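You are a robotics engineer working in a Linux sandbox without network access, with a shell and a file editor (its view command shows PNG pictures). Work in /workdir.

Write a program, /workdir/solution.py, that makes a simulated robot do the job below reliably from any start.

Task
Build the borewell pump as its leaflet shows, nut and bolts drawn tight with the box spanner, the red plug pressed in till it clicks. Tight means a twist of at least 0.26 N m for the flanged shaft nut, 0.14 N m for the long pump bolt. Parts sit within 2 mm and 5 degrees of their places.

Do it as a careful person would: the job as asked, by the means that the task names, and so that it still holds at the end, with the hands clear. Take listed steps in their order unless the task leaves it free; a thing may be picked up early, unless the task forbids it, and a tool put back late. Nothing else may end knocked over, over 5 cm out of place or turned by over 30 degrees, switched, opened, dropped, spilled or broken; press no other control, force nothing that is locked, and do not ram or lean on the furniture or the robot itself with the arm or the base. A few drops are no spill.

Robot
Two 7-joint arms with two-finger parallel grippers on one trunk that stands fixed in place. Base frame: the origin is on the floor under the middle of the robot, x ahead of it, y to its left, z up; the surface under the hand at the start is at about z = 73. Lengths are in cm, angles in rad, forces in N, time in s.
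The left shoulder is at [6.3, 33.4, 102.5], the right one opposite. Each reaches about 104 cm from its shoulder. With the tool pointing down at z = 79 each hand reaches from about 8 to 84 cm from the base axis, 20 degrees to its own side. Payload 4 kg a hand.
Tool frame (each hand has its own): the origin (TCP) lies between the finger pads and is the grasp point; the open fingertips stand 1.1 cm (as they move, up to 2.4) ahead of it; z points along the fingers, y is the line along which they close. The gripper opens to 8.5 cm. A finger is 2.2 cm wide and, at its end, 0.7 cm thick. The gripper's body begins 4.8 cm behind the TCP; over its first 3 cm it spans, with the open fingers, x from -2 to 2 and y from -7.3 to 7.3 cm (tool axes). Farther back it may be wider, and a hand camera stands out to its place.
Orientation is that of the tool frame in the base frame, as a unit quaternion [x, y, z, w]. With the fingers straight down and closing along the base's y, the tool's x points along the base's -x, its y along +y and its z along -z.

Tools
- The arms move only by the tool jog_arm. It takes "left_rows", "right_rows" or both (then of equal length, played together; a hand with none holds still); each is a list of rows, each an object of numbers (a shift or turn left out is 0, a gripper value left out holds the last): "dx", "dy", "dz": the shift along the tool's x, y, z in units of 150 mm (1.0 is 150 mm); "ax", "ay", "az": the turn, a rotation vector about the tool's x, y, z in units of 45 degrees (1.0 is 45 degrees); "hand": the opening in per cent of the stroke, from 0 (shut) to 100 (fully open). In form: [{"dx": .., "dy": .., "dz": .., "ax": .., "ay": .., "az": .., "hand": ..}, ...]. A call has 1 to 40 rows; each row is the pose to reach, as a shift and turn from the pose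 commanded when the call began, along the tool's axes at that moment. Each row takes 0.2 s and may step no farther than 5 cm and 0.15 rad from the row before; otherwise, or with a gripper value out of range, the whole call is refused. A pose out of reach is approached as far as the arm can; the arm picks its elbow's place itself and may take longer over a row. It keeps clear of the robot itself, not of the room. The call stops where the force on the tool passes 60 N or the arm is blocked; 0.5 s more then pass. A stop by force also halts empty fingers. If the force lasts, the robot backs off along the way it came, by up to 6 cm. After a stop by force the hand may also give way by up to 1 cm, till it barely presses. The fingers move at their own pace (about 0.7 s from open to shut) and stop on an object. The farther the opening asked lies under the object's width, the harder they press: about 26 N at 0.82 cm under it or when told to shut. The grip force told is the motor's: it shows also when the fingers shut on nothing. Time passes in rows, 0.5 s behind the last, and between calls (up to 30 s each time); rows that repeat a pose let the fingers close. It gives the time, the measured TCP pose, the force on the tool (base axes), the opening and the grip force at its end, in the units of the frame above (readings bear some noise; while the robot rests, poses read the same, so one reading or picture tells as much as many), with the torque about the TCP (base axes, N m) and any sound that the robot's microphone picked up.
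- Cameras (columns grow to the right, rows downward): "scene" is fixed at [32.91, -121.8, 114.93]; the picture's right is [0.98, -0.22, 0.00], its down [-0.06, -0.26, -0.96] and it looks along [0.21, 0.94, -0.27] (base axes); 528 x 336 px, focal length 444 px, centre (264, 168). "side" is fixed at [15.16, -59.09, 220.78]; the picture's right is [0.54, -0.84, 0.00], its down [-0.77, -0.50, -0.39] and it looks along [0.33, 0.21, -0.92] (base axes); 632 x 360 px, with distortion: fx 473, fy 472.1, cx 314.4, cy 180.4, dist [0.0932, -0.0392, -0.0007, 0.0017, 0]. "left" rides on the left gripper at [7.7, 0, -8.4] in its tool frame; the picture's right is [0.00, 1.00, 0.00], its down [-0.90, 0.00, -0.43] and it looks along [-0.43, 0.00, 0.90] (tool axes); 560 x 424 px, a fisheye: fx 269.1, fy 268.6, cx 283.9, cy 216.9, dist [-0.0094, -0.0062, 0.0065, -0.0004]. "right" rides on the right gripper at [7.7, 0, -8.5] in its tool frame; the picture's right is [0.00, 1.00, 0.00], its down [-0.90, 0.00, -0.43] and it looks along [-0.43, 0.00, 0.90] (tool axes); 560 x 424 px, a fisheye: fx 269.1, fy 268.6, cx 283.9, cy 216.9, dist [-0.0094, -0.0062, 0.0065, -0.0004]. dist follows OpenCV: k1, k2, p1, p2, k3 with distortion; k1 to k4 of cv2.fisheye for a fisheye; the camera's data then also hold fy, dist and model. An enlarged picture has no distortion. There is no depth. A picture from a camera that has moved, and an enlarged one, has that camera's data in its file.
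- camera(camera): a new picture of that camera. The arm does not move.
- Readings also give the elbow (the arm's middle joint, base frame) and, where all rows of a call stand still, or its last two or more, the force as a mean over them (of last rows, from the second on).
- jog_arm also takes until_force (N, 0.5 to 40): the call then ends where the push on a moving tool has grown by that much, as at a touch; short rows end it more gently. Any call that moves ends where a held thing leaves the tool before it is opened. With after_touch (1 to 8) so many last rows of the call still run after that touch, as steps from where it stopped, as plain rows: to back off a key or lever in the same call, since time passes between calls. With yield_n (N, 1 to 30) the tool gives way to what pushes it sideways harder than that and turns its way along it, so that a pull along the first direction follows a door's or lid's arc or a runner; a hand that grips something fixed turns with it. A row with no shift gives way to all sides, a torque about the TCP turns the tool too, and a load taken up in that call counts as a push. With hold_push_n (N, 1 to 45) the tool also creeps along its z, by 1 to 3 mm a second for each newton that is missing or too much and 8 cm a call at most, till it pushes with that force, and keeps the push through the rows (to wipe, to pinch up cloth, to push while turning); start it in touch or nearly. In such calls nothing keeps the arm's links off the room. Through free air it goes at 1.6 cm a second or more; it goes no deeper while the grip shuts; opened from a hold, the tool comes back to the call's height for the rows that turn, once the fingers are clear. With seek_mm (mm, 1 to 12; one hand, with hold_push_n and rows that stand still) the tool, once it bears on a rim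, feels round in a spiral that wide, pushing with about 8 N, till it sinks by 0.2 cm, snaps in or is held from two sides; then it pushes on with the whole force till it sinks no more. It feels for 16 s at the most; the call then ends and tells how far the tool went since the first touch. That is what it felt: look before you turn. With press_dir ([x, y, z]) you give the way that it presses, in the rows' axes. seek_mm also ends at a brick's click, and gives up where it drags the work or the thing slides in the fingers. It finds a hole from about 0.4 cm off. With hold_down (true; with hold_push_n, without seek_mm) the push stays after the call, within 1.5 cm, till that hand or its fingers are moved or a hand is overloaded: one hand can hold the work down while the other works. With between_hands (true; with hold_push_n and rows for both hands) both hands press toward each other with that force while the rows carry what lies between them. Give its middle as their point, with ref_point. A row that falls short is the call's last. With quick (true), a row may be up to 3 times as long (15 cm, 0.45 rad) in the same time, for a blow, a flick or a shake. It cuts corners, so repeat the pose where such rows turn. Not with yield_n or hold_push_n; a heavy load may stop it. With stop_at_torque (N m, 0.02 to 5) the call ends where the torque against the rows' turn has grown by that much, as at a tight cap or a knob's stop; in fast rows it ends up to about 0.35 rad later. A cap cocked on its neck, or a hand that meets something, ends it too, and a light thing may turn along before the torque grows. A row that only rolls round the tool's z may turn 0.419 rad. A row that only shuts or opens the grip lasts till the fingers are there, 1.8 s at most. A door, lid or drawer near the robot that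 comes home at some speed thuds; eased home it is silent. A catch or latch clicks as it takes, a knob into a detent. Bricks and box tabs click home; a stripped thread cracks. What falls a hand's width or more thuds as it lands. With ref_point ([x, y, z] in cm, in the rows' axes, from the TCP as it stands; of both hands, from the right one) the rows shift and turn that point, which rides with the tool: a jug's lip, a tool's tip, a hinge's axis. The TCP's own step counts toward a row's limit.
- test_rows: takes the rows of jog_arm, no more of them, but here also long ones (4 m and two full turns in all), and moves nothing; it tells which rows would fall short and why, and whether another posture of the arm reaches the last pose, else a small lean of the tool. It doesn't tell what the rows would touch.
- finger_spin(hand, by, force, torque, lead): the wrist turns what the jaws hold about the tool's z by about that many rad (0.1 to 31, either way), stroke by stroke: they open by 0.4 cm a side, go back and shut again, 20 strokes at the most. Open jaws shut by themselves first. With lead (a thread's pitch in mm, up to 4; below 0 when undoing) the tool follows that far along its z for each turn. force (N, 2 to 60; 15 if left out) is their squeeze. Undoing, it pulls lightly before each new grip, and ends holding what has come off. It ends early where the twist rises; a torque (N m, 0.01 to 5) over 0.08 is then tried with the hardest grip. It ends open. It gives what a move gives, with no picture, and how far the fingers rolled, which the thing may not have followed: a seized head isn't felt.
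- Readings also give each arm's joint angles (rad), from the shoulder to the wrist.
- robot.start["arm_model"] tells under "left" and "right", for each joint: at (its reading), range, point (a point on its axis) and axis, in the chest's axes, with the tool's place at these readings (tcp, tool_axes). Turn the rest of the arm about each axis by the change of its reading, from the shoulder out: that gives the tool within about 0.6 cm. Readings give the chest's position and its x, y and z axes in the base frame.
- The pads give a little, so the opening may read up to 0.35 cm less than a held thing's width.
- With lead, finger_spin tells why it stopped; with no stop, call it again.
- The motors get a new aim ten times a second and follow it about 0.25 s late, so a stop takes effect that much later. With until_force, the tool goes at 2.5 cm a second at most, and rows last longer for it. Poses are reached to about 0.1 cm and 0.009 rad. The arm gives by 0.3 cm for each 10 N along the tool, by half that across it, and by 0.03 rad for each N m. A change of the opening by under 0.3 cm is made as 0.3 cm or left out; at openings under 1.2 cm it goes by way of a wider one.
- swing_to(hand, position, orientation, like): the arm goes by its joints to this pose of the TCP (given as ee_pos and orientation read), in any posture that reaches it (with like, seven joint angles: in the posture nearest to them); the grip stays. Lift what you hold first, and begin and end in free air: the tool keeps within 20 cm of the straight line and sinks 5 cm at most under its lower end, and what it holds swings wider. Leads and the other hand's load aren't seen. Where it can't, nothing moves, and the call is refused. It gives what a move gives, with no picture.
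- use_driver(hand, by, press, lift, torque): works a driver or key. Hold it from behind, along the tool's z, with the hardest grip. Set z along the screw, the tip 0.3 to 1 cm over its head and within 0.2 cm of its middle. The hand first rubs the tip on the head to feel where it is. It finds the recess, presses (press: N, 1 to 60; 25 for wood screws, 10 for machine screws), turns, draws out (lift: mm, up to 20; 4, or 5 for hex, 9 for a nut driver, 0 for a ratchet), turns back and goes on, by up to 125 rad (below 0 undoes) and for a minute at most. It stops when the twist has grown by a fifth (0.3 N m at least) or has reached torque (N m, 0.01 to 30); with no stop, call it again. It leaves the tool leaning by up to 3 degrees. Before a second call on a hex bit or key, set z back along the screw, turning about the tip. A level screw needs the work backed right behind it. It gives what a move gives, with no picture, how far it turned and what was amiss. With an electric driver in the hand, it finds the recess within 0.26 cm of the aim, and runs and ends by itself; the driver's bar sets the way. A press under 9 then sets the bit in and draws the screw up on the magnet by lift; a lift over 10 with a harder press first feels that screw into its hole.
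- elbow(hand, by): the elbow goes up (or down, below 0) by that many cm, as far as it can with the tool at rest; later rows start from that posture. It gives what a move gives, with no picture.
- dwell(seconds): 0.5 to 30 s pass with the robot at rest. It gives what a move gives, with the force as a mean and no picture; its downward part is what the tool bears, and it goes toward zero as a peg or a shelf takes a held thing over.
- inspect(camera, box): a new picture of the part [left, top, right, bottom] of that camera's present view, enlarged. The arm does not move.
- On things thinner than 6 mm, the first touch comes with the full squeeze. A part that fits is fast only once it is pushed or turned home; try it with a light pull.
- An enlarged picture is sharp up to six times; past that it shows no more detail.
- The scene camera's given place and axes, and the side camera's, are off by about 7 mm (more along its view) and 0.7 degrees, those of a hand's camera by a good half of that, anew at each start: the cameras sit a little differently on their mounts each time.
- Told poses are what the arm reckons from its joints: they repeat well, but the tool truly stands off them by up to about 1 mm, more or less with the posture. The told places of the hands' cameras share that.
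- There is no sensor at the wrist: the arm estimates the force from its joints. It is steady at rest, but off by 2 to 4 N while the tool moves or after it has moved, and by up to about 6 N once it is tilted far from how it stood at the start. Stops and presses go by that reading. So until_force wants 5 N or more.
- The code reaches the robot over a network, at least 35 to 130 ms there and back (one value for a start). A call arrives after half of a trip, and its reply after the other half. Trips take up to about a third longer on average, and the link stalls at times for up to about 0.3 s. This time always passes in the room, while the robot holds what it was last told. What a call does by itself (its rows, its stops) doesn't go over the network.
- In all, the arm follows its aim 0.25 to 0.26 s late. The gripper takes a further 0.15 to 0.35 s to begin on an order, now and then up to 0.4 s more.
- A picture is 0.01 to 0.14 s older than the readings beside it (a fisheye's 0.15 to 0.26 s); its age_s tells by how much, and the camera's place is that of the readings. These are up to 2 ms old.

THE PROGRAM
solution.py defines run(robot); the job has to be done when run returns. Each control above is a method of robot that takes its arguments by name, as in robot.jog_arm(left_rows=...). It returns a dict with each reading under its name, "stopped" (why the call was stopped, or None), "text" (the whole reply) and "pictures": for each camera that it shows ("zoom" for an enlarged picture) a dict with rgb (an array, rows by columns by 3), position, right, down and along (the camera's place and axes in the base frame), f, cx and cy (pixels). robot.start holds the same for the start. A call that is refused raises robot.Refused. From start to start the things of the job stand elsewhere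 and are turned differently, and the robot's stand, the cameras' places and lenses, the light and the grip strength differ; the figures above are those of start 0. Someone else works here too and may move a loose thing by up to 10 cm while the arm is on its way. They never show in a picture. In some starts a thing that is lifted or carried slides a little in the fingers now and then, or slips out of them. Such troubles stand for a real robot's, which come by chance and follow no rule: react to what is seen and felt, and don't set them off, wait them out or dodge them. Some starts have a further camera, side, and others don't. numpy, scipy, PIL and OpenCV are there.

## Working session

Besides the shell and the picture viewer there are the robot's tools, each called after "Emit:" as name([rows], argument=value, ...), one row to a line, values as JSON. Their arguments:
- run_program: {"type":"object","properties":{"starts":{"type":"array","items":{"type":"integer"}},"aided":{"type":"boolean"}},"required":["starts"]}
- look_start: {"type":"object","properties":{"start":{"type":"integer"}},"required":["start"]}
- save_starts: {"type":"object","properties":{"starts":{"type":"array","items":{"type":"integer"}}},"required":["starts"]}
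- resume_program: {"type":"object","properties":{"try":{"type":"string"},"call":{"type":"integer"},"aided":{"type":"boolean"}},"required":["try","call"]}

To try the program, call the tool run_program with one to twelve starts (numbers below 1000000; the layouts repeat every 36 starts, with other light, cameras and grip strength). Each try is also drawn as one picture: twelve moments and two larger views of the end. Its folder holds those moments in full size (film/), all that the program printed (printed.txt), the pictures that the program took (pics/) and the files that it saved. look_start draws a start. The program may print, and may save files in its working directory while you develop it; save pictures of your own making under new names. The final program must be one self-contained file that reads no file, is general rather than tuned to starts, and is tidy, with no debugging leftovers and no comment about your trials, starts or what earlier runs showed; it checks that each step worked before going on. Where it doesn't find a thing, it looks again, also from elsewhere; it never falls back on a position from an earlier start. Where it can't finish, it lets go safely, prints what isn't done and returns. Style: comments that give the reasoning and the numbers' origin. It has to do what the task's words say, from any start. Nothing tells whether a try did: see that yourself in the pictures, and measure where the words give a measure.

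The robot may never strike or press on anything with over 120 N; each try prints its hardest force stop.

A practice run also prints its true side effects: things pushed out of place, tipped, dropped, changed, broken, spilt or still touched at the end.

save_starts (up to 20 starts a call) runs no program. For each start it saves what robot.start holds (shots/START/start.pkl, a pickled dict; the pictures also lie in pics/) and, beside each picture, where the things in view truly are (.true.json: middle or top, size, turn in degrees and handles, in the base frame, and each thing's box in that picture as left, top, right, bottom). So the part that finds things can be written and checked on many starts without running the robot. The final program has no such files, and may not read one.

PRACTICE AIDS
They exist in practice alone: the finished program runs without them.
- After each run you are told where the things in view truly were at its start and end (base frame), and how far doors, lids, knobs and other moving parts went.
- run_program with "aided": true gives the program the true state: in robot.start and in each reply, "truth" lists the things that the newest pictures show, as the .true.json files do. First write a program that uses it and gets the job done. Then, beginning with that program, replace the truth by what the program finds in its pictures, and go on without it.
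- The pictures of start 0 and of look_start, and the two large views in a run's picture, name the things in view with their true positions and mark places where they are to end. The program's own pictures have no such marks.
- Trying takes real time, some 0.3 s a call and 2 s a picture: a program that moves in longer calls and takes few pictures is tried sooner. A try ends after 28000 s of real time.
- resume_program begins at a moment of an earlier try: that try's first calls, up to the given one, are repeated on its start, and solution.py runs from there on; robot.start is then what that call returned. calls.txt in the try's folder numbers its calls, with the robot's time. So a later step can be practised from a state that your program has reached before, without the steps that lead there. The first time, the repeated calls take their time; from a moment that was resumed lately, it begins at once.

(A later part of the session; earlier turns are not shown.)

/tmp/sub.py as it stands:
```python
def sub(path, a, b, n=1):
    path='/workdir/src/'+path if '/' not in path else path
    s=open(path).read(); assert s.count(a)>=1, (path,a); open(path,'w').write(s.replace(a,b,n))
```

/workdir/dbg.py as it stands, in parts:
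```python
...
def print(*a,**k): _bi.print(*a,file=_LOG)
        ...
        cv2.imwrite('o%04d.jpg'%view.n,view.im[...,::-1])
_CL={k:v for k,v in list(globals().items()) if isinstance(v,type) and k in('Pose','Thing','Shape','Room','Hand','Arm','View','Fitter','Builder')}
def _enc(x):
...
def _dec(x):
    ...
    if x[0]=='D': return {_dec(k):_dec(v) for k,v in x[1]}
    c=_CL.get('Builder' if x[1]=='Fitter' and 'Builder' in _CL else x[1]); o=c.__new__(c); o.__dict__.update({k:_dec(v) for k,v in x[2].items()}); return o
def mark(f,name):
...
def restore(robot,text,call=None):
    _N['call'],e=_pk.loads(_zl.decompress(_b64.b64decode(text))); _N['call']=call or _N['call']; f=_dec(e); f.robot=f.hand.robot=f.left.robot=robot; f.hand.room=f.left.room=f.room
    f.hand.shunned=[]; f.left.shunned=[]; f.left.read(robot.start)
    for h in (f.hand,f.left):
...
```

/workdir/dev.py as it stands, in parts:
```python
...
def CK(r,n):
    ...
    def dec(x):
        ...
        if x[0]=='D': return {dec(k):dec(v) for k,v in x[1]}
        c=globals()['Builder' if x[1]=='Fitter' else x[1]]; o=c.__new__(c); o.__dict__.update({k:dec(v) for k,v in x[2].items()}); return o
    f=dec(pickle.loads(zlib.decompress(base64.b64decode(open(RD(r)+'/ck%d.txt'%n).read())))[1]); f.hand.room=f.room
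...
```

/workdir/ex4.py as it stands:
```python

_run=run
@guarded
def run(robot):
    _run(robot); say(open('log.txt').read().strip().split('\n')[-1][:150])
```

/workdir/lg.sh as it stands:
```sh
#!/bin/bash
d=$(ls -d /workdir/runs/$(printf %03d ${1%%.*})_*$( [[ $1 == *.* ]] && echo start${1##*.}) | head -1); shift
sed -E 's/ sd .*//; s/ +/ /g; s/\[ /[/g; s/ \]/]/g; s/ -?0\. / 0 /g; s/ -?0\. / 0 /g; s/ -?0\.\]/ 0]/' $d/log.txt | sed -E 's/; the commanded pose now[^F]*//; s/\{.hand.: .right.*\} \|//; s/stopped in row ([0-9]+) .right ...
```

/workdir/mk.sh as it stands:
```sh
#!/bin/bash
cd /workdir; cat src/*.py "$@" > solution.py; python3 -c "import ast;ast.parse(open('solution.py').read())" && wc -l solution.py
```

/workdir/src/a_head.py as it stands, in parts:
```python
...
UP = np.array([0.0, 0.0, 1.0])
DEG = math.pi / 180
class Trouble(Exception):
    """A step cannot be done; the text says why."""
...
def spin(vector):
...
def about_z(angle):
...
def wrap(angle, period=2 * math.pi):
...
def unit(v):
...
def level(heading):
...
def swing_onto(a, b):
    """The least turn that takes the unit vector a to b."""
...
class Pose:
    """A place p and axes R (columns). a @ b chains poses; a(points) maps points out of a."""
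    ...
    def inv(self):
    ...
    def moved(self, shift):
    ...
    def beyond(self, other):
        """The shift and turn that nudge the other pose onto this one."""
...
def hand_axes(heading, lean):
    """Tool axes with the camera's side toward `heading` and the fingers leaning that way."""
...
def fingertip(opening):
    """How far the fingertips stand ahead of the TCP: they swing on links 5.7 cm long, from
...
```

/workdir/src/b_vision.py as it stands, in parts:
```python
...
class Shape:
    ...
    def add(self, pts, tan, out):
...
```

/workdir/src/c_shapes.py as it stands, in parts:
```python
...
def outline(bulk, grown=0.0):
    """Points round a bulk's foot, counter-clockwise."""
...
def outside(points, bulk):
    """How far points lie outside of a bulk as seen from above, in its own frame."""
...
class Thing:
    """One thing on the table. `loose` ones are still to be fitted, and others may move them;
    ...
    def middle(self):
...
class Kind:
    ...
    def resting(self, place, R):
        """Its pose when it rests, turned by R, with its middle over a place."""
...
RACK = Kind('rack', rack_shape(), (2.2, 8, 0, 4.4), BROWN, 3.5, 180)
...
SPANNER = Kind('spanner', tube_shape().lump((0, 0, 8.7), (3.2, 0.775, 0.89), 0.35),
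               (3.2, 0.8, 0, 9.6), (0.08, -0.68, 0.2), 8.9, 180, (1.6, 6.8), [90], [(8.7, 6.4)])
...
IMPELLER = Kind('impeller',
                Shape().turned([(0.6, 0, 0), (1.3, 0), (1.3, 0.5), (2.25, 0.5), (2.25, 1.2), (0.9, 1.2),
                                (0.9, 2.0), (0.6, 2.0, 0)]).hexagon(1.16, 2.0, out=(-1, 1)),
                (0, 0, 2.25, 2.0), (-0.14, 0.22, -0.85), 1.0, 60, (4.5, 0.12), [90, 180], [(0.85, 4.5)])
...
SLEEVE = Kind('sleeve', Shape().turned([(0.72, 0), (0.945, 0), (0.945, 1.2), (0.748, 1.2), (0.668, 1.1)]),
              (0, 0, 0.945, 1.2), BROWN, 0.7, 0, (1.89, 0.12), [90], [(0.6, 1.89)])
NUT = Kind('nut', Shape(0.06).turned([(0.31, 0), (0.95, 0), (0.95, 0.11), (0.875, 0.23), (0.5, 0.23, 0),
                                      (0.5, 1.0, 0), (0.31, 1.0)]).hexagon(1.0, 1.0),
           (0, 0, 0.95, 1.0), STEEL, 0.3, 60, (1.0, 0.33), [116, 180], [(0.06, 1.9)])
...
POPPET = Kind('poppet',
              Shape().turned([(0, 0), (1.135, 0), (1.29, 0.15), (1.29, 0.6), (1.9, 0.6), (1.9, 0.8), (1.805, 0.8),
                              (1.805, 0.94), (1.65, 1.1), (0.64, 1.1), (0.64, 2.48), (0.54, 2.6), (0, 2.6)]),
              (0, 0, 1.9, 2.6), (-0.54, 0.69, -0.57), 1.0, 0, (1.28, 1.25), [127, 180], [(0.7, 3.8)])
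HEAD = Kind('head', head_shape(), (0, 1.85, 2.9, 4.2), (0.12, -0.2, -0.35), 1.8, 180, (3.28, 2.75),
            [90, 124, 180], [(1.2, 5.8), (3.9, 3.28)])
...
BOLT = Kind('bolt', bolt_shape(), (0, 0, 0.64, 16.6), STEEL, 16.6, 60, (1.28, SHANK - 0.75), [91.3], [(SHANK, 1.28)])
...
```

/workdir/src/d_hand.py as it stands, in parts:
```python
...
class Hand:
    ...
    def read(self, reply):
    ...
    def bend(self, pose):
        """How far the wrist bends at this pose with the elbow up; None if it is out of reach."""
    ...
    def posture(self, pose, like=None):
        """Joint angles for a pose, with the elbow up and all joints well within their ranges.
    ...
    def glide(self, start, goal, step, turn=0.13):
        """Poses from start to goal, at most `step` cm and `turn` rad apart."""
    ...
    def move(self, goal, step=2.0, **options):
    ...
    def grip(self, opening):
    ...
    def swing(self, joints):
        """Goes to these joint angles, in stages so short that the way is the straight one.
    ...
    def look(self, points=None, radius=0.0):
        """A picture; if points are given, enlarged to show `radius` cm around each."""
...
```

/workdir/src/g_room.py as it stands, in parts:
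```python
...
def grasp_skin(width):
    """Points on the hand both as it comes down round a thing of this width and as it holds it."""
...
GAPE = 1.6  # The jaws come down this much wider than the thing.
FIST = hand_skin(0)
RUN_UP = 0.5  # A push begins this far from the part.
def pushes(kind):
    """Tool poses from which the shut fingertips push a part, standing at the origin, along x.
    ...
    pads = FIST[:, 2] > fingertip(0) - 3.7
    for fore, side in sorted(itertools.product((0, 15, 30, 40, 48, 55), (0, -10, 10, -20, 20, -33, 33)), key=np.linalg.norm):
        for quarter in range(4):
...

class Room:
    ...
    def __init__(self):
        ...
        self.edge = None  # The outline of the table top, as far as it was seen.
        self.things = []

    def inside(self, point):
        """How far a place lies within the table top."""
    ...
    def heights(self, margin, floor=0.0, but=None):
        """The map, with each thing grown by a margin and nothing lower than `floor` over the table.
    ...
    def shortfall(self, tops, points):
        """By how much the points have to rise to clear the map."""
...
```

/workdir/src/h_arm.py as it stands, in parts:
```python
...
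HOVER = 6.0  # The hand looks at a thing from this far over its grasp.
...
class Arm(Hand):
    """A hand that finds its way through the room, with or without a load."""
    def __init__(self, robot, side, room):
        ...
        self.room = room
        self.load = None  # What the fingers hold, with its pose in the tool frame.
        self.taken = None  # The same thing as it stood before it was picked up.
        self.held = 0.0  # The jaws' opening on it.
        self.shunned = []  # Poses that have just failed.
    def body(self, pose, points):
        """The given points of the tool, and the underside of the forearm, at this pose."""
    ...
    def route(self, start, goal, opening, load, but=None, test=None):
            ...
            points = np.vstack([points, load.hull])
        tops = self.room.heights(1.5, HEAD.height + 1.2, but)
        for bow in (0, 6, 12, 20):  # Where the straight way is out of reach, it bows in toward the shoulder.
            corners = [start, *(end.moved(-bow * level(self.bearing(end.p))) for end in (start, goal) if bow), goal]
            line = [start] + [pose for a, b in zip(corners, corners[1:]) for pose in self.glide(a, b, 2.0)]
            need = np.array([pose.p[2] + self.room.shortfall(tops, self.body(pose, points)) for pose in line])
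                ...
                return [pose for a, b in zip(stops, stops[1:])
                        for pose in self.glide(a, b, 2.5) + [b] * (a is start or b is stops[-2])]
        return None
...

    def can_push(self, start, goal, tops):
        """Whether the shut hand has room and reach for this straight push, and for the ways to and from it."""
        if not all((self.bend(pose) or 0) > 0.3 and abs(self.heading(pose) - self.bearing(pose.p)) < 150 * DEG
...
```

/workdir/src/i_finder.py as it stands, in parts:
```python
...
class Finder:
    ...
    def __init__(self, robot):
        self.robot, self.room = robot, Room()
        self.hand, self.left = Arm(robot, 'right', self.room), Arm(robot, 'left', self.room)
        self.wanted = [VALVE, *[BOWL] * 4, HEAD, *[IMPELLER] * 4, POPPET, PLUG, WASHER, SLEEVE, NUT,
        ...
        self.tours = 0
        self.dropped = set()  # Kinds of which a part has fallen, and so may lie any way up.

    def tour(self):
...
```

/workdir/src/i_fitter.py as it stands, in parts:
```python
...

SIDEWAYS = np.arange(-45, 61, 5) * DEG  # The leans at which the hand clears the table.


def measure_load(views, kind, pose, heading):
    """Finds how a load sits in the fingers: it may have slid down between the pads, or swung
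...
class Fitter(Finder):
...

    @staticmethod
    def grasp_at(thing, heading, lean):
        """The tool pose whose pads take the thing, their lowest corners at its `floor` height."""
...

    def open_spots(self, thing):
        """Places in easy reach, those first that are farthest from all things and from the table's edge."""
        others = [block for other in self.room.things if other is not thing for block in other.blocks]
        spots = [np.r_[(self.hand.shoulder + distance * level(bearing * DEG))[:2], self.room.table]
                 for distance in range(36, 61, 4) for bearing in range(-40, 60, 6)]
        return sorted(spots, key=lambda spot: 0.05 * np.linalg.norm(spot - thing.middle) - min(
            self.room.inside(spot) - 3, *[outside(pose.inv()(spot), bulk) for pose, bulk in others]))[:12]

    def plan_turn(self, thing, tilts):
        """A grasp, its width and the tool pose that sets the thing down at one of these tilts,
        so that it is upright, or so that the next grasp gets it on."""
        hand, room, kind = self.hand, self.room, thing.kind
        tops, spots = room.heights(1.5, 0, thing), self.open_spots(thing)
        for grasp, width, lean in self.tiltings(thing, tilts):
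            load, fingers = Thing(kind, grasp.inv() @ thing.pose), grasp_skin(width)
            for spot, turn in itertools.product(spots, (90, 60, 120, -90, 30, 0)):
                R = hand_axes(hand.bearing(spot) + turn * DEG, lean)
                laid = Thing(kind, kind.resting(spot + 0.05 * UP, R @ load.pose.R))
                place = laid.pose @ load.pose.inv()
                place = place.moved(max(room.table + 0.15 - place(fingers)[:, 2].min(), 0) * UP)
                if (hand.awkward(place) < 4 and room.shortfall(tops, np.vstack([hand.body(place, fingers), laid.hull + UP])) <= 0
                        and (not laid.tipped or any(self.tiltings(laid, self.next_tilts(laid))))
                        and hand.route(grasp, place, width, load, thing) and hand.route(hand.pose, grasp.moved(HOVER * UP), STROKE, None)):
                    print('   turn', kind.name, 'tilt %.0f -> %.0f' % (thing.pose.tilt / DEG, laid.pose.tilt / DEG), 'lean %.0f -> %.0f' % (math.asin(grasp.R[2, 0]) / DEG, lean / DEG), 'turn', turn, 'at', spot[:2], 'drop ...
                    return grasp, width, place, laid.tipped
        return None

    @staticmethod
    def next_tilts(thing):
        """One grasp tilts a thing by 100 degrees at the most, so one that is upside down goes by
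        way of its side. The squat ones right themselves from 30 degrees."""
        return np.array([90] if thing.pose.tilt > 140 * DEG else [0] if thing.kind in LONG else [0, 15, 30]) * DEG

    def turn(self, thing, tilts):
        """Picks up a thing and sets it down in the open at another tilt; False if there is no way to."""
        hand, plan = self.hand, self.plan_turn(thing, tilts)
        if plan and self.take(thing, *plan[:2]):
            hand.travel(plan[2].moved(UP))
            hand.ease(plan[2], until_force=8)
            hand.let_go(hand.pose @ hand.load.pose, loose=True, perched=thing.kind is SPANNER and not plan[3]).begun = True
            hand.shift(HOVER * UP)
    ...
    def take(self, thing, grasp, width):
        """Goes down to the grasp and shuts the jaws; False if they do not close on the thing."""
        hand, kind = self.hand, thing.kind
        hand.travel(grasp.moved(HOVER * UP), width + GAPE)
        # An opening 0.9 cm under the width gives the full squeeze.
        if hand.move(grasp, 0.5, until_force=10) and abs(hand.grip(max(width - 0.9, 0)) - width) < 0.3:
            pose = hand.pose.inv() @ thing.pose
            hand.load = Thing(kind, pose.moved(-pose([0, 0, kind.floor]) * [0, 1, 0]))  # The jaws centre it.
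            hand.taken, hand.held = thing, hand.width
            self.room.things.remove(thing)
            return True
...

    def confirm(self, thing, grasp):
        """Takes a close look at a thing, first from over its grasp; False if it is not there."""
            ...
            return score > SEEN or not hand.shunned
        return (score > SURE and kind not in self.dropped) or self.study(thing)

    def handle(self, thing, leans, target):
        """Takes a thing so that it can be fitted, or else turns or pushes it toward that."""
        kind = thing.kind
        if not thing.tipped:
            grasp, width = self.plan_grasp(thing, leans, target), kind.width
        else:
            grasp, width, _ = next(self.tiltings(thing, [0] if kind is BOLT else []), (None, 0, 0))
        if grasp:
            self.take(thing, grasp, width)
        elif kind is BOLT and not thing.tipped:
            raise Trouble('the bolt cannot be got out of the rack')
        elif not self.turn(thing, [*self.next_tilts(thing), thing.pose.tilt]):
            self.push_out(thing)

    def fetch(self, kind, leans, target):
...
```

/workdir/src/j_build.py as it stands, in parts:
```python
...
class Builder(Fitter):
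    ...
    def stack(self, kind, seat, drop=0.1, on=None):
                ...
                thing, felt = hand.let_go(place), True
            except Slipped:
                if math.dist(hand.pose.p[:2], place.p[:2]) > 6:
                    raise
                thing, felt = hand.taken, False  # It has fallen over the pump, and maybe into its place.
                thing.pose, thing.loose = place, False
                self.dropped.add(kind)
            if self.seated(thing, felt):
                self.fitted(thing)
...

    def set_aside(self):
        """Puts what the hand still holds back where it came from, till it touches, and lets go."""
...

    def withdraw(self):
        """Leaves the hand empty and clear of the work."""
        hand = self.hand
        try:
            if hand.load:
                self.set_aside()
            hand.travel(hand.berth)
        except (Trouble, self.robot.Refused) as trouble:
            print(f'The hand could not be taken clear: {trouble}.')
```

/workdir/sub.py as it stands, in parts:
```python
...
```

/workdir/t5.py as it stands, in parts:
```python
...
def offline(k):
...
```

```bash
cd /workdir && cat > src/h_picker.py <<'E'


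# ---------------------------------------------------------------- taking hold of things

SIDEWAYS = np.arange(-45, 61, 5) * DEG  # The leans at which the hand clears the table.


def grasp_at(thing, heading, lean):
    """The tool pose whose pads take the thing, their lowest corners at its `floor` height."""
    R = swing_onto(UP, thing.pose.R[:, 2]) @ hand_axes(heading, lean)
    back = np.clip(1.3 * math.sin(lean), -0.65, 0.65)  # Leaning pads hold more of a low wall near their lower edge.
    point = thing.pose([0, 0, thing.kind.floor + (1.1 - abs(back)) * abs(math.sin(lean))])
    return Pose(point - R @ [-back, 0, fingertip(thing.kind.width)], R)


def next_tilts(thing):
    """One grasp tilts a thing by 100 degrees at the most, so one that is upside down goes by
    way of its side. The squat ones right themselves from 30 degrees."""
    return np.array([90] if thing.pose.tilt > 140 * DEG else [0] if thing.kind in LONG else [0, 15, 30]) * DEG


class Picker(Arm):
    """An arm that picks things up, stands them upright and pushes them along."""

    def grasps(self, thing, leans):
        """The clear grasps of an upright thing, each with its cost; the first leans are best."""
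        kind, points, found = thing.kind, grasp_skin(thing.kind.width), []
        # The bolts stand close together, but one that is brushed merely tips in its hole.
        maps = [self.room.heights(margin, -0.6, thing) for margin in (-0.3 if kind is BOLT else 0.15, 0.5, 1.0, 2.0)]
        if kind in (NUT, SPANNER):  # The pads go on two flats.
            headings = thing.pose.yaw + np.arange(0, 6.2, kind.period)
        else:
            headings = self.bearing(thing.pose.p) + np.arange(-160, 161, 10) * DEG
        for (rank, lean), heading in itertools.product(enumerate(leans), headings):
            grasp = grasp_at(thing, heading, lean * DEG)
            cost = (self.awkward(grasp) + self.awkward(grasp.moved(HOVER * UP))) / 2 + 0.5 * rank
            if cost < math.inf:
                tight = sum(self.room.shortfall(tops, self.body(grasp, points)) > 0 for tops in maps)
                if tight < len(maps):
                    found.append((cost + 0.4 * tight ** 2, grasp))
        return sorted(found, key=lambda way: way[0])

    def can_carry(self, thing, grasp, width, goal):
        """Whether there are ways to the grasp, and on from there with the thing."""
        return (self.route(grasp, goal, width, Thing(thing.kind, grasp.inv() @ thing.pose), thing)
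                and self.route(self.berth, grasp.moved(HOVER * UP), width + GAPE, None, thing))

    def plan_grasp(self, thing, leans, target):
        """The best grasp from which the thing can be brought to the target, or None."""
        kind, plans = thing.kind, self.grasps(thing, leans)

        def delivery(grasp):
            return self.delivery(grasp.inv() @ thing.pose, target, kind.period)

        if kind is HEAD:  # Its lugs leave only two ways to set it down.
            plans.sort(key=lambda plan: plan[0] + self.awkward(delivery(plan[1])))
        for cost, grasp in plans[:20]:
            if self.can_carry(thing, grasp, kind.width, delivery(grasp)):
                print('   plan', kind.name, 'cost %.1f lean %.0f turn %.0f' % (cost, math.asin(grasp.R[2, 0]) / DEG, (self.heading(grasp) - self.bearing(grasp.p)) / DEG))
                return grasp
        return None

    def holds(self, thing):
        """The clear grasps by which a thing can be moved, each with its width. They close level
        and square to its axis, so that leaning the hand tilts the thing by as much."""
        kind, axis = thing.kind, thing.pose.R[:, 2]
        if not thing.tipped:
            return [(grasp, kind.width) for _, grasp in self.grasps(thing, (20, 10, 30, 0, 40, 45, 50, -15, -30, 55, -40))]
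        maps, points = [self.room.heights(margin, 0, thing) for margin in (0.1, 0.6)], thing.pose(kind.points)
        headings = (math.atan2(axis[1], axis[0]) + np.array([0, math.pi]) if abs(axis[2]) < 0.98
                    else thing.pose.yaw + np.arange(0, 360, 15) * DEG)
        swept, found = np.vstack([points - down * UP for down in range(4)]), []
        for z, width in kind.waists:
            waist, fingers = thing.pose([0, 0, z]), grasp_skin(width)
            for heading, lean, share in itertools.product(headings, SIDEWAYS, (1, 0.6)):
                # The waist lies as far within the pads' edges as the ground allows.
                deep = share * min(1.1, (waist[2] - points[:, 2].min() - 0.1) / (math.cos(lean) + abs(math.sin(lean))))
                R = hand_axes(heading, lean)
                grasp = Pose(waist + R @ [(1.1 - deep) * np.clip(3 * lean, -1, 1), 0, deep - fingertip(width)], R)
                cost = self.awkward(grasp) + self.awkward(grasp.moved(HOVER * UP)) + 3 * (1 - share)
                if cost < math.inf and self.room.shortfall(maps[0], self.body(grasp, fingers)) <= 0:
                    x, y, ahead = grasp.inv()(swept).T
                    if not ((np.abs(x) < 1.2) & (np.abs(y) > width / 2 + 0.25) & (ahead < fingertip(width) + 0.1)).any():
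                        found.append((cost + 5 * (self.room.shortfall(maps[1], self.body(grasp, fingers)) > 0), grasp, width))
        return [way[1:] for way in sorted(found, key=lambda way: way[0])]

    def tiltings(self, thing, tilts):
        """The ways to bring a thing to one of these tilts: grasp, width and the hand's last lean."""
        holds = self.holds(thing)
        for tilt in tilts:
            ways = []
            for (grasp, width), sign in itertools.product(holds, (1, -1) if tilt else (1,)):
                out, axis = np.cross(UP, grasp.R[:, 1]), thing.pose.R[:, 2]
                lean = math.asin(grasp.R[2, 0])
                last = lean + wrap(math.atan2(axis @ out, axis[2]) - sign * tilt)
                # A bolt cannot be stood on the table; it has to come upright in the grip that it is fitted with.
                if SIDEWAYS[0] <= last <= (-25 * DEG if thing.kind is BOLT and not tilt else SIDEWAYS[-1]):
                    # The best grasps come first, but so do leans well within their range.
                    cost = thing.tipped * max(abs(lean - 0.15), abs(last - 0.15)) + 0.01 * len(ways)
                    ways.append((cost + 0.05 * self.awkward(grasp), grasp, width, last))
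            yield from (way[1:] for way in sorted(ways, key=lambda way: way[0])[:12])

    def plan_turn(self, thing, spots):
        """A grasp, its width and the tool pose that sets the thing down on one of these spots:
        upright, or else so that the next grasp gets it on. None if there is no such way."""
        room, kind = self.room, thing.kind
        tops = room.heights(1.5, 0, thing)
        for grasp, width, lean in self.tiltings(thing, [*next_tilts(thing), thing.pose.tilt]):
            load, fingers, ends = Thing(kind, grasp.inv() @ thing.pose), grasp_skin(width), 0
            for spot, turn in itertools.product(spots, (90, 60, 120, -90, 30, 0)):
                R = hand_axes(self.bearing(spot) + turn * DEG * self.inward, lean)
                laid = Thing(kind, kind.resting(spot + 0.05 * UP, R @ load.pose.R))
                place = laid.pose @ load.pose.inv()
                place = place.moved(max(room.table + 0.15 - place(fingers)[:, 2].min(), 0) * UP)
                if (ends < 3 and self.awkward(place) < 4
                        and room.shortfall(tops, np.vstack([self.body(place, fingers), laid.hull + UP])) <= 0
                        and (not laid.tipped or any(self.tiltings(laid, next_tilts(laid))))):
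                    if self.can_carry(thing, grasp, width, place):
                        print('   turn', self.side, kind.name, 'tilt %.0f -> %.0f' % (thing.pose.tilt / DEG, laid.pose.tilt / DEG), 'lean %.0f -> %.0f' % (math.asin(grasp.R[2, 0]) / DEG, lean / DEG), 'head %.0f' % (self.heading(grasp) / DEG), 'turn', turn, 'at', spot[:2], 'drop %.1f' % ((place @ load.pose).p[2] - laid.pose.p[2]))
                        return grasp, width, place
                    ends += 1  # After three places in vain, it is the grasp that leaves no way.
        return None

    def take(self, thing, grasp, width):
        """Goes down to the grasp and shuts the jaws; False if they do not close on the thing."""
        kind = thing.kind
        self.travel(grasp.moved(HOVER * UP), width + GAPE)
        # An opening 0.9 cm under the width gives the full squeeze.
        if self.move(grasp, 0.5, until_force=10) and abs(self.grip(max(width - 0.9, 0)) - width) < 0.3:
            pose = self.pose.inv() @ thing.pose
            self.load = Thing(kind, pose.moved(-pose([0, 0, kind.floor]) * [0, 1, 0]))  # The jaws centre it.
            self.taken, self.held = thing, self.width
            self.room.things.remove(thing)
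            return True
        print('   missed', self.width, self.pose.beyond(grasp)[:3])
        self.shunned.append(grasp)
        self.grip(width + GAPE)
        self.shift(HOVER * UP)
        return False

    def set_down(self, place):
        """Stands the load on the table, with the tool at this pose."""
        self.travel(place.moved(UP))
        self.ease(place, until_force=8)
        thing = self.let_go(self.pose @ self.load.pose, loose=True)
        thing.begun, thing.perched = True, thing.kind is SPANNER and not thing.tipped
        self.shift(HOVER * UP)

    def turn(self, thing, grasp, width, place):
        if self.take(thing, grasp, width):
            self.set_down(place)

    def can_push(self, start, goal, tops):
        """Whether the shut hand has room and reach for this straight push, and for the ways to and from it."""
        if not all((self.bend(pose) or 0) > 0.3 and abs(self.heading(pose) - self.bearing(pose.p)) < 150 * DEG
                   for pose in (start, goal)):
            return False
        return (all(self.room.shortfall(tops, self.body(pose, FIST)) <= 0 for pose in [start] + self.glide(start, goal, 1.5))
                and self.route(self.berth, start, 0, None) and self.route(goal, self.berth, 0, None))

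    def push(self, thing, start, shift):
        self.travel(start, 0)
        self.shift(shift, 0.5, until_force=15)
        thing.pose = thing.pose.moved((self.pose.p - start.p - RUN_UP * unit(shift)) * [1, 1, 0])
        thing.begun = True

    def retire(self):
        """Puts back whatever the hand still holds, and goes out of the way."""
        if self.load:
            self.set_down(self.taken.pose @ self.load.pose.inv())
        self.travel(self.berth)
E
python3 - <<'E'
from sub import sub
s=open('src/i_fitter.py').read()
a=s.index('    @staticmethod\n    def grasp_at'); b=s.index('    def confirm(')
s=s[:a]+'''    def open_spots(self, thing):
        """Places in easy reach, those first that are farthest from all things and from the table's edge."""
        others = [block for other in self.room.things if other is not thing for block in other.blocks]
        spots = [np.r_[(self.hand.shoulder + distance * level(bearing * DEG))[:2], self.room.table]
                 for distance in range(36, 61, 4) for bearing in range(-40, 60, 6)]
        return sorted(spots, key=lambda spot: 0.1 * np.linalg.norm(spot - thing.middle) - min(
            self.room.inside(spot) - 3, 9, *[outside(pose.inv()(spot), bulk) for pose, bulk in others]))[:12]

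    def plan_push(self, thing):
        """The arm, first pose and shift of a push that brings a part to where a hand can take it."""
        kind, room, arms = thing.kind, self.room, (self.left, self.hand)
        near, clear = (room.heights(margin, -0.6, thing) for margin in (0.25, 0.7))
        points, starts, foot, ways = grasp_skin(kind.width), list(pushes(kind)), np.r_[thing.middle[:2], room.table], []
        for heading in np.arange(0, 360, 10) * DEG:
            ends = []
            for length in range(3, 20, 2):
                end = Thing(kind, Pose(foot + length * level(heading)))
                if room.shortfall(near, end.pose(outline(kind.bulk, -0.4))) > 0 or room.inside(end.pose.p) < 4:
                    break
                grasps = [(arm, grasp_at(end, arm.bearing(end.pose.p) + turn * DEG * arm.inward, 45 * DEG))
                          for arm in arms for turn in range(-20, 61, 10)]
                count = sum(arm.awkward(grasp.moved(HOVER * UP)) < math.inf
                            and room.shortfall(clear, arm.body(grasp, points)) <= 0 for arm, grasp in grasps)
                # Where no single push will do, the next best is one out of the rack's lee.
                lee = max(10 - outside(self.rack.inv()(end.pose.p), RACK.bulk), 0)
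                ends.append((length + (-5 * min(count, 3) if count else 30 + 4 * lee), length))
            ways += [(cost, length, heading) for cost, length in sorted(ends)[:2]]
        tries = [(cost + extra, length, heading, tops) for cost, length, heading in ways for extra, tops in ((0, clear), (15, near))]
        for _, length, heading, tops in sorted(tries, key=lambda way: way[0]):
            for start, arm in itertools.product(starts, arms):
                start, shift = Pose(foot, about_z(heading)) @ start, (length + RUN_UP) * level(heading)
                if arm.can_push(start, start.moved(shift), tops):
                    print('   push', arm.side, kind.name, thing.pose.p, round(heading / DEG), length, start.R[:, 2], start.R[:, 0], tops is clear, '%.0f' % _)
                    return arm, start, shift
        raise Trouble(f'the {kind.name} cannot be reached')

    @contextlib.contextmanager
    def using(self, arm):
        """The left arm comes in only while the right one keeps to its own side."""
        if arm is self.left:
            self.hand.retire()
            arm.swing(arm.posture(arm.berth))
        try:
            yield arm
        finally:
            if arm is self.left:
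                arm.retire()

    def bring_out(self, thing):
        """Gets a thing a step nearer to standing upright in the open, with either arm."""
        spots = self.open_spots(thing)
        for arm in (self.hand, self.left):
            plan = arm.plan_turn(thing, spots)
            if plan:
                with self.using(arm):
                    return arm.turn(thing, *plan)
        arm, start, shift = self.plan_push(thing)
        with self.using(arm):
            return arm.push(thing, start, shift)

'''+s[b:]
s=s.replace('''SIDEWAYS = np.arange(-45, 61, 5) * DEG  # The leans at which the hand clears the table.


''','')
s=s.replace('''        kind = thing.kind
        if not thing.tipped:
            grasp, width = self.plan_grasp(thing, leans, target), kind.width
        else:
            grasp, width, _ = next(self.tiltings(thing, [0] if kind is BOLT else []), (None, 0, 0))
        if grasp:
            self.take(thing, grasp, width)
''','''        hand, kind = self.hand, thing.kind
        if not thing.tipped:
            grasp, width = hand.plan_grasp(thing, leans, target), kind.width
        else:
            grasp, width, _ = next(hand.tiltings(thing, [0] if kind is BOLT else []), (None, 0, 0))
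        if grasp:
            hand.take(thing, grasp, width)
''').replace('''        elif not self.turn(thing, [*self.next_tilts(thing), thing.pose.tilt]):
            self.push_out(thing)
''','''        else:
            self.bring_out(thing)
''').replace('self.plan_grasp(','hand.plan_grasp(').replace('kind not in self.dropped','kind not in self.room.dropped')
open('src/i_fitter.py','w').write(s)
s=open('src/h_arm.py').read(); s=s[:s.index('\n    def can_push')]; open('src/h_arm.py','w').write(s)
sub('h_arm.py','''        tops = self.room.heights(1.5, HEAD.height + 1.2, but)
        for bow in (0, 6, 12, 20):  # Where the straight way is out of reach, it bows in toward the shoulder.
            corners = [start, *(end.moved(-bow * level(self.bearing(end.p))) for end in (start, goal) if bow), goal]
''','''        # Where the straight way is out of reach, it bows in toward the shoulder or backs out
        # toward the wrist; as a last resort it passes things closely, and slowly.
        bows = [(0, 0), (6, 0), (12, 0), (20, 0), (0, 12), (0, 20)]
        maps = {margin: self.room.heights(margin, HEAD.height + 1.2, but) for margin in (1.5, 0.4)}
        for (margin, tops), (inward, back) in itertools.product(maps.items(), bows):
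            corners = [start, *(end.moved(-inward * level(self.bearing(end.p)) - back * end.R[:, 2] * [1, 1, 0])
                                for end in (start, goal) if inward or back), goal]
''')
sub('h_arm.py','self.glide(a, b, 2.5) + [b]','self.glide(a, b, 1 + margin) + [b]')
sub('h_arm.py','''            self.load = None
            self.room.things.append(self.taken)''','''            self.load = None
            self.room.dropped.add(self.taken.kind)
            self.room.things.append(self.taken)''')
sub('g_room.py','''        self.things = []
''','''        self.things = []
        self.dropped = set()  # Kinds of which a part has fallen, and so may lie any way up.
''')
sub('i_finder.py','''        self.dropped = set()  # Kinds of which a part has fallen, and so may lie any way up.
''','')
sub('i_finder.py',"Arm(robot, 'right', self.room), Arm(robot, 'left', self.room)","Picker(robot, 'right', self.room), Picker(robot, 'left', self.room)")
sub('j_build.py','''                self.dropped.add(kind)
''','')
sub('j_build.py','''                except Slipped:
                    print('SLIP', self.hand.taken.kind.name, self.hand.pose.p - self.hand.taken.pose.p)
                    self.hand.look()
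                    self.dropped.add(self.hand.taken.kind)
''','''                except Slipped as slip:
                    print('SLIP', slip, self.hand.pose.p)
                    self.hand.look()
''')
s=open('src/j_build.py').read(); s=s[:s.index('    def set_aside')]+'''    def withdraw(self):
        """Leaves the hand empty and clear of the work."""
        hand = self.hand
        try:
            if hand.load and hand.load.kind is SPANNER:
                self.put_spanner_back()
            hand.retire()
        except (Trouble, self.robot.Refused) as trouble:
            print(f'The hand could not be taken clear: {trouble}.')
'''
s=s.replace("if math.dist(hand.pose.p[:2], place.p[:2]) > 6:","if math.dist(hand.pose.p[:2], place.p[:2]) > 6:")
open('src/j_build.py','w').write(s)
E
sed -i "s/'Hand','Arm','View'/'Hand','Arm','Picker','View'/" dbg.py
sed -i "s/c=_CL.get('Builder' if x\[1\]=='Fitter' and 'Builder' in _CL else x\[1\])/c=_CL.get({'Fitter':'Builder','Arm':'Picker'}.get(x[1],x[1]))/; s/    f.hand.shunned=\[\]; f.left.shunned=\[\]/    f.room.__dict__.setdefault('dropped',getattr(f,'dropped',set())); f.hand.shunned=[]; f.left.shunned=[]/" dbg.py
sed -i "s/c=globals()\['Builder' if x\[1\]=='Fitter' else x\[1\]\]/c=globals()[{'Fitter':'Builder','Arm':'Picker'}.get(x[1],x[1])]/" dev.py
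cat > t11.py <<'E'
exec(open('/workdir/t5.py').read().split("if __name__")[0])
f=offline(0)
C=((SLEEVE,79.2,6.7),(IMPELLER,76.7,13.9),(SLEEVE,89,3.1),(POPPET,84.2,-.4),(IMPELLER,81.2,-.1),(POPPET,77.5,10.9),(SLEEVE,77.4,1.2),(IMPELLER,79.1,10.3),(IMPELLER,80.7,7.8),(IMPELLER,82.4,2.1),(IMPELLER,87.3,8),(SLEEVE,81.7,-1),(IMPELLER,79,-1),(SLEEVE,77,-3),(SLEEVE,91,-2),(IMPELLER,86,-2),(POPPET,78,2),(IMPELLER,78.5,3))
if len(sys.argv)>1: C=[C[int(i)] for i in sys.argv[1:]]
for kind,x,y in C:
    scene(f,-27.3,80.1); th=Thing(kind,Pose([x,y,73]),True); f.room.things.append(th); print(kind.name,x,y)
    for it in range(4):
        t=time.time()
        if f.hand.plan_grasp(th,LEANS,b@Pose([0,0,15.5])): break
        sp=f.open_spots(th)
        if f.hand.plan_turn(th,sp) or f.left.plan_turn(th,sp): break
        try: arm,st,sh=f.plan_push(th)
        except Trouble as e: print('   TROUBLE'); break
        th.pose=th.pose.moved(sh-RUN_UP*unit(sh))
    print('     %.1f s'%(time.time()-t))
E
time python3 t11.py
```

```text
sleeve 79.2 6.7
   turn left sleeve tilt 0 -> 0 lean 45 -> 45 head -80 turn 90 at [52.844  3.652] drop 0.0
     0.5 s
impeller 76.7 13.9
   plan impeller cost 2.8 lean 30 turn -10
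     0.1 s
sleeve 89 3.1
   turn left sleeve tilt 0 -> 0 lean 30 -> 30 head -30 turn 90 at [52.844  3.652] drop 0.0
     0.4 s
poppet 84.2 -0.4
   turn left poppet tilt 0 -> 0 lean 45 -> 45 head -73 turn 90 at [53.054 -3.612] drop 0.0
     0.4 s
impeller 81.2 -0.1
   push left impeller [81.2 -0.1 73. ] 140 3 [ 0.243 -0.65  -0.72 ] [ 0.587 -0.492  0.643] True 54
   TROUBLE
     3.0 s
poppet 77.5 10.9
   plan poppet cost 5.0 lean 45 turn -51
     0.1 s
sleeve 77.4 1.2
   TROUBLE
     4.1 s
impeller 79.1 10.3
   turn left impeller tilt 0 -> 0 lean 20 -> 20 head -78 turn 90 at [52.844  3.652] drop 0.0
     0.8 s
impeller 80.7 7.8
   turn left impeller tilt 0 -> 0 lean 30 -> 30 head -79 turn 90 at [52.844  3.652] drop 0.0
     0.6 s
impeller 82.4 2.1
   turn left impeller tilt 0 -> 0 lean 40 -> 40 head -72 turn 90 at [52.844  3.652] drop 0.0
     0.4 s
impeller 87.3 8
   plan impeller cost 5.3 lean 40 turn 20
     0.1 s
sleeve 81.7 -1
   turn left sleeve tilt 0 -> 0 lean 30 -> 30 head -65 turn 90 at [53.054 -3.612] drop 0.0
     0.5 s
impeller 79 -1
   push left impeller [79. -1. 73.] 150 3 [ 0.195 -0.741 -0.642] [ 0.663 -0.383  0.643] False 79
   TROUBLE
     2.0 s
sleeve 77 -3
   TROUBLE
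     2.7 s
sleeve 91 -2
   turn left sleeve tilt 0 -> 0 lean 45 -> 45 head -43 turn 90 at [53.054 -3.612] drop 0.0
     0.4 s
impeller 86 -2
   turn left impeller tilt 0 -> 0 lean 45 -> 45 head -64 turn 90 at [53.054 -3.612] drop 0.0
     0.5 s
poppet 78 2
   TROUBLE
     3.1 s
impeller 78.5 3
   TROUBLE
     3.6 s
real	0m29.286s
user	0m29.002s
sys	0m0.424s
```

```bash
cd /workdir && cat > t12.py <<'E'
exec(open('/workdir/t5.py').read().split("if __name__")[0])
f=offline(0)
def pushes2(kind):
    pads = FIST[:, 2] > fingertip(0) - 3.7
    for fore, side in itertools.product((-20,-10,0,10,20,30,40,50), range(-60,61,10)):
        for quarter in range(4):
            R = spin([0, fore * DEG, 0]) @ spin([side * DEG, 0, 0]) @ hand_axes(quarter * 90 * DEG, 0)
            pose = Pose([0, 0, 0.3 - (FIST @ R[2]).min()], R)
            pose = pose.moved(-pose([0, 0, (1.0 - pose.p[2]) / R[2, 2]]) * [1, 1, 0])
            x, y, z = pose(FIST).T
            if pads[z.argmin()]:
                touch = x[pads & (z < kind.height + 0.3)].max() + kind.radius
                if (np.hypot(x - touch - RUN_UP / 2, y) > kind.radius + RUN_UP)[~pads & (z < kind.height + 0.3)].all():
                    yield (fore,side,quarter),pose.moved([-touch - RUN_UP, 0, 0])
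for kind,x,y in ((IMPELLER,81.2,-.1),(SLEEVE,77.4,1.2),(IMPELLER,79,-1),(SLEEVE,77,-3),(POPPET,78,2),(IMPELLER,78.5,3)):
    scene(f,-27.3,80.1); th=Thing(kind,Pose([x,y,73]),True); f.room.things.append(th); print(kind.name,x,y)
    near=f.room.heights(0.2,-0.6,th); S=list(pushes2(kind))
    for hd in range(-90,270,15):
        best=[]
        for nm,st in S:
            st=Pose([x,y,73],about_z(hd*DEG))@st
            for arm in (f.left,f.hand):
                n=0
                while n<15:
                    p=st.moved(n*level(hd*DEG))
                    if not((arm.bend(p) or 0)>0.2 and f.room.shortfall(near,arm.body(p,FIST))<=0): break
                    n+=1
                if n>2: best.append((n-1,arm.side[0],nm))
        if best: print('  ',hd,len(best),sorted(best)[::-1][:3])
E
time python3 t12.py
```

```text
impeller 81.2 -0.1
   0 2 [(4, 'l', (-10, -50, 2)), (4, 'l', (-10, -50, 0))]
   135 2 [(4, 'l', (50, 20, 2)), (2, 'l', (40, 10, 2))]
   150 2 [(4, 'l', (50, 30, 2)), (3, 'l', (40, 20, 2))]
   165 4 [(5, 'l', (40, 40, 2)), (4, 'l', (50, 40, 2)), (3, 'l', (30, 30, 2))]
   180 6 [(5, 'l', (30, 50, 2)), (3, 'l', (20, 40, 3)), (3, 'l', (20, 40, 2))]
   195 10 [(3, 'l', (10, 40, 3)), (3, 'l', (10, 30, 3)), (3, 'l', (10, 30, 1))]
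   210 13 [(4, 'l', (-10, 40, 3)), (4, 'l', (-10, 40, 1)), (4, 'l', (-20, 50, 2))]
   225 8 [(4, 'l', (-20, 40, 3)), (4, 'l', (-20, 40, 1)), (3, 'l', (-10, 30, 1))]
   240 3 [(2, 'l', (-10, 20, 2)), (2, 'l', (-10, 20, 1)), (2, 'l', (-20, 30, 1))]
sleeve 77.4 1.2
   135 1 [(3, 'l', (50, 30, 3))]
   165 2 [(2, 'l', (20, 40, 2)), (2, 'l', (20, 40, 0))]
   180 3 [(3, 'l', (10, 50, 2)), (3, 'l', (10, 50, 0)), (2, 'l', (10, 40, 0))]
   195 3 [(2, 'l', (0, 50, 0)), (2, 'l', (-10, 50, 2)), (2, 'l', (-10, 50, 0))]
impeller 79 -1
   135 1 [(2, 'l', (40, 20, 2))]
   150 1 [(3, 'l', (40, 30, 2))]
   165 2 [(3, 'l', (40, 50, 2)), (2, 'l', (30, 40, 2))]
   210 1 [(2, 'l', (-20, 50, 2))]
   225 2 [(2, 'l', (-20, 30, 3)), (2, 'l', (-20, 30, 1))]
   240 1 [(2, 'l', (-20, 20, 2))]
sleeve 77 -3
poppet 78 2
   150 1 [(4, 'l', (50, 40, 2))]
   165 8 [(4, 'l', (40, 50, 2)), (3, 'l', (30, 40, 2)), (3, 'l', (30, 40, 0))]
   180 17 [(5, 'l', (10, 50, 2)), (5, 'l', (10, 50, 0)), (4, 'l', (20, 50, 2))]
   195 7 [(4, 'l', (0, 50, 2)), (4, 'l', (0, 50, 0)), (3, 'l', (10, 50, 2))]
   210 5 [(3, 'l', (-20, 50, 2)), (3, 'l', (-20, 40, 2)), (2, 'l', (-20, 50, 1))]
   225 2 [(2, 'l', (-10, 20, 3)), (2, 'l', (-10, 20, 1))]
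   240 2 [(2, 'l', (-20, 20, 3)), (2, 'l', (-20, 20, 1))]
impeller 78.5 3
   150 6 [(5, 'l', (50, 40, 2)), (3, 'l', (30, 20, 2)), (3, 'l', (30, 20, 0))]
   165 11 [(4, 'l', (40, 50, 2)), (4, 'l', (20, 30, 2)), (4, 'l', (20, 30, 0))]
   180 15 [(5, 'l', (20, 50, 2)), (5, 'l', (20, 50, 0)), (5, 'l', (10, 40, 2))]
   195 22 [(5, 'l', (10, 50, 2)), (5, 'l', (10, 50, 0)), (5, 'l', (0, 50, 2))]
   210 18 [(4, 'l', (0, 50, 0)), (4, 'l', (-10, 50, 2)), (4, 'l', (-10, 50, 0))]
   225 8 [(3, 'l', (-20, 40, 2)), (3, 'l', (-20, 30, 2)), (2, 'l', (-20, 50, 2))]
   240 2 [(3, 'l', (-20, 20, 3)), (3, 'l', (-20, 20, 1))]
   255 5 [(3, 'l', (-20, 10, 2)), (3, 'l', (-20, 10, 1)), (2, 'l', (-20, 20, 3))]
real	0m8.354s
user	0m8.301s
sys	0m0.129s
```

```bash
cd /workdir && python3 - <<'E'
from sub import sub
sub('g_room.py','''    for fore, side in sorted(itertools.product((0, 15, 30, 40, 48, 55), (0, -10, 10, -20, 20, -33, 33)), key=np.linalg.norm):''',
'''    leans = itertools.product((0, -10, 15, 30, 40, 48, 55), (0, -10, 10, -20, 20, -33, 33, -45, 45, -52, 52))
    for fore, side in sorted(leans, key=np.linalg.norm):''')
sub('i_fitter.py','''                count = sum(arm.awkward(grasp.moved(HOVER * UP)) < math.inf
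                            and room.shortfall(clear, arm.body(grasp, points)) <= 0 for arm, grasp in grasps)''','''                count = sum(room.shortfall(tops, arm.body(grasp, points)) <= 0 for arm, grasp in grasps
                            if arm.awkward(grasp.moved(HOVER * UP)) < math.inf for tops in (near, clear))''')
sub('i_fitter.py','-5 * min(count, 3)','-3 * min(count, 5)')
E
time python3 t11.py 4 6 12 13 16 17
```

```text
impeller 81.2 -0.1
   push left impeller [81.2 -0.1 73. ] 0 3 [ 0.107 -0.788 -0.606] [0.985 0.    0.174] False 3
   turn left impeller tilt 0 -> 0 lean 40 -> 40 head -63 turn 90 at [53.054 -3.612] drop 0.0
     1.0 s
sleeve 77.4 1.2
   TROUBLE
     9.2 s
impeller 79 -1
   push left impeller [79. -1. 73.] 150 3 [ 0.195 -0.741 -0.642] [ 0.663 -0.383  0.643] False 79
   TROUBLE
     5.3 s
sleeve 77 -3
   TROUBLE
     6.8 s
poppet 78 2
   TROUBLE
     7.8 s
impeller 78.5 3
   TROUBLE
     8.2 s
real	0m48.369s
user	0m48.171s
sys	0m0.263s
```

```bash
cd /workdir && for s in 1 10 5 0 3; do echo "--- $s"; ./lg.sh 54.$s 'sight (pump|EYE)|^==|check (BOWL|VALVE|HEAD)' 400 | awk '/sight/{s=$6" "$7" "$8} /check/{c=$6" "$7" "$8} /^==/{if($2~/bowl|valve|disch|first|second|thrust/)printf "%s%s S%s C%s | ",substr($2,1,3),$3~/^[0-9]/?$3:"",s,c; c=""} END{print ""}'; done
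```

```text
--- 1
thr S[0.03 0.03 0.06 C | bow1 S[0.02 0 0.02 C[0.02 -0.03 0.01 | bow2 S[0.01 0 0.01 C[-0.05 -0.02 0 | bow3 S[-0. -0.01 -0.03 C[0.05 -0.02 -0.01 | bow4 S[0.01 0.01 0.02 C[0. 0.02 -0.05 | val S[0. 0.02 0 C[0.07 0.06 -0.08 | dis S[0.08 0.07 -0.01 C[0.04 0.08 -0.16 | fir S[0.07 0.09 0 C | 
--- 10
thr S[0.04 0 0.01 C | bow1 S[0.01 0 0.01 C[-0.04 -0.01 0.11 | bow2 S[0.02 0.04 0 C[-0.04 0 0.05 | bow3 S[0.01 0 -0.03 C[0.02 -0.02 0.05 | bow4 S[0.01 -0.01 -0.02 C[0.04 0.04 0 | val S[0.02 -0.01 0.05 C[0.04 0.1 0.01 | dis S[0.04 0.09 0.04 C[0.01 0.08 -0.15 | fir S[0.04 0.08 0 C | sec S[-0.04 0.02 0.04 C | 
--- 5
thr S[-0.01 0 0.05 C | bow1 S[-0.02 -0.01 0.02 C[-0.02 0.01 0.05 | bow2 S[-0.02 0 0.01 C[0.04 -0.03 0.01 | bow3 S[0. -0.02 0 C[-0. 0.05 0.03 | bow4 S[-0.01 0.01 0.03 C[0.01 0 0.02 | val S[-0.01 -0.04 0.02 C[0.02 0.06 -0.04 | dis S[-0.01 0.05 -0.05 C[0.01 0.07 -0.03 | fir S[0.02 0.11 -0.01 C | sec S[-0.01 0.06 0.03 C | 
--- 0
thr S[0.01 0.08 -0.07 C | bow1 S[0.01 0.02 -0.04 C[-0. 0 0.03 | bow2 S[0. 0.02 0 C[-0.03 0.01 -0.04 | bow3 S[-0. 0.02 -0.04 C[0. 0.01 -0.06 | bow4 S[-0.02 -0.01 -0.01 C[0.03 0.05 -0.07 | val S[-0.02 0.03 -0.04 C[0.08 0.08 -0.07 | dis S[0.04 0.02 0.01 C[0.06 0.03 -0.08 | fir S[0.02 -0.01 0.01 C | sec S[0.11 0.01 0.06 C | 
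--- 3
thr S[-0.03 0 0 C | bow1 S[-0.01 0.01 0.01 C[-0.01 -0.02 0.02 | bow2 S[0.01 -0.01 0.01 C[-0.01 0.04 0.05 | bow3 S[0.01 0 -0.03 C[0.05 -0.05 0.05 | bow4 S[-0.01 -0.01 -0.05 C[-0.02 -0.06 0.04 | val S[-0. -0.02 -0.04 C[0.08 0.02 -0.05 | dis S[0.02 -0.07 0.05 C[0.04 -0.01 0.06 | fir S[0.04 -0.02 0 C | sec S[0.08 -0.02 0.03 C | 
```

```bash
cd /workdir && ./mk.sh dbg.py ex4.py && python3 -m pyflakes solution.py 2>/dev/null | head
```

```text
2063 solution.py
```

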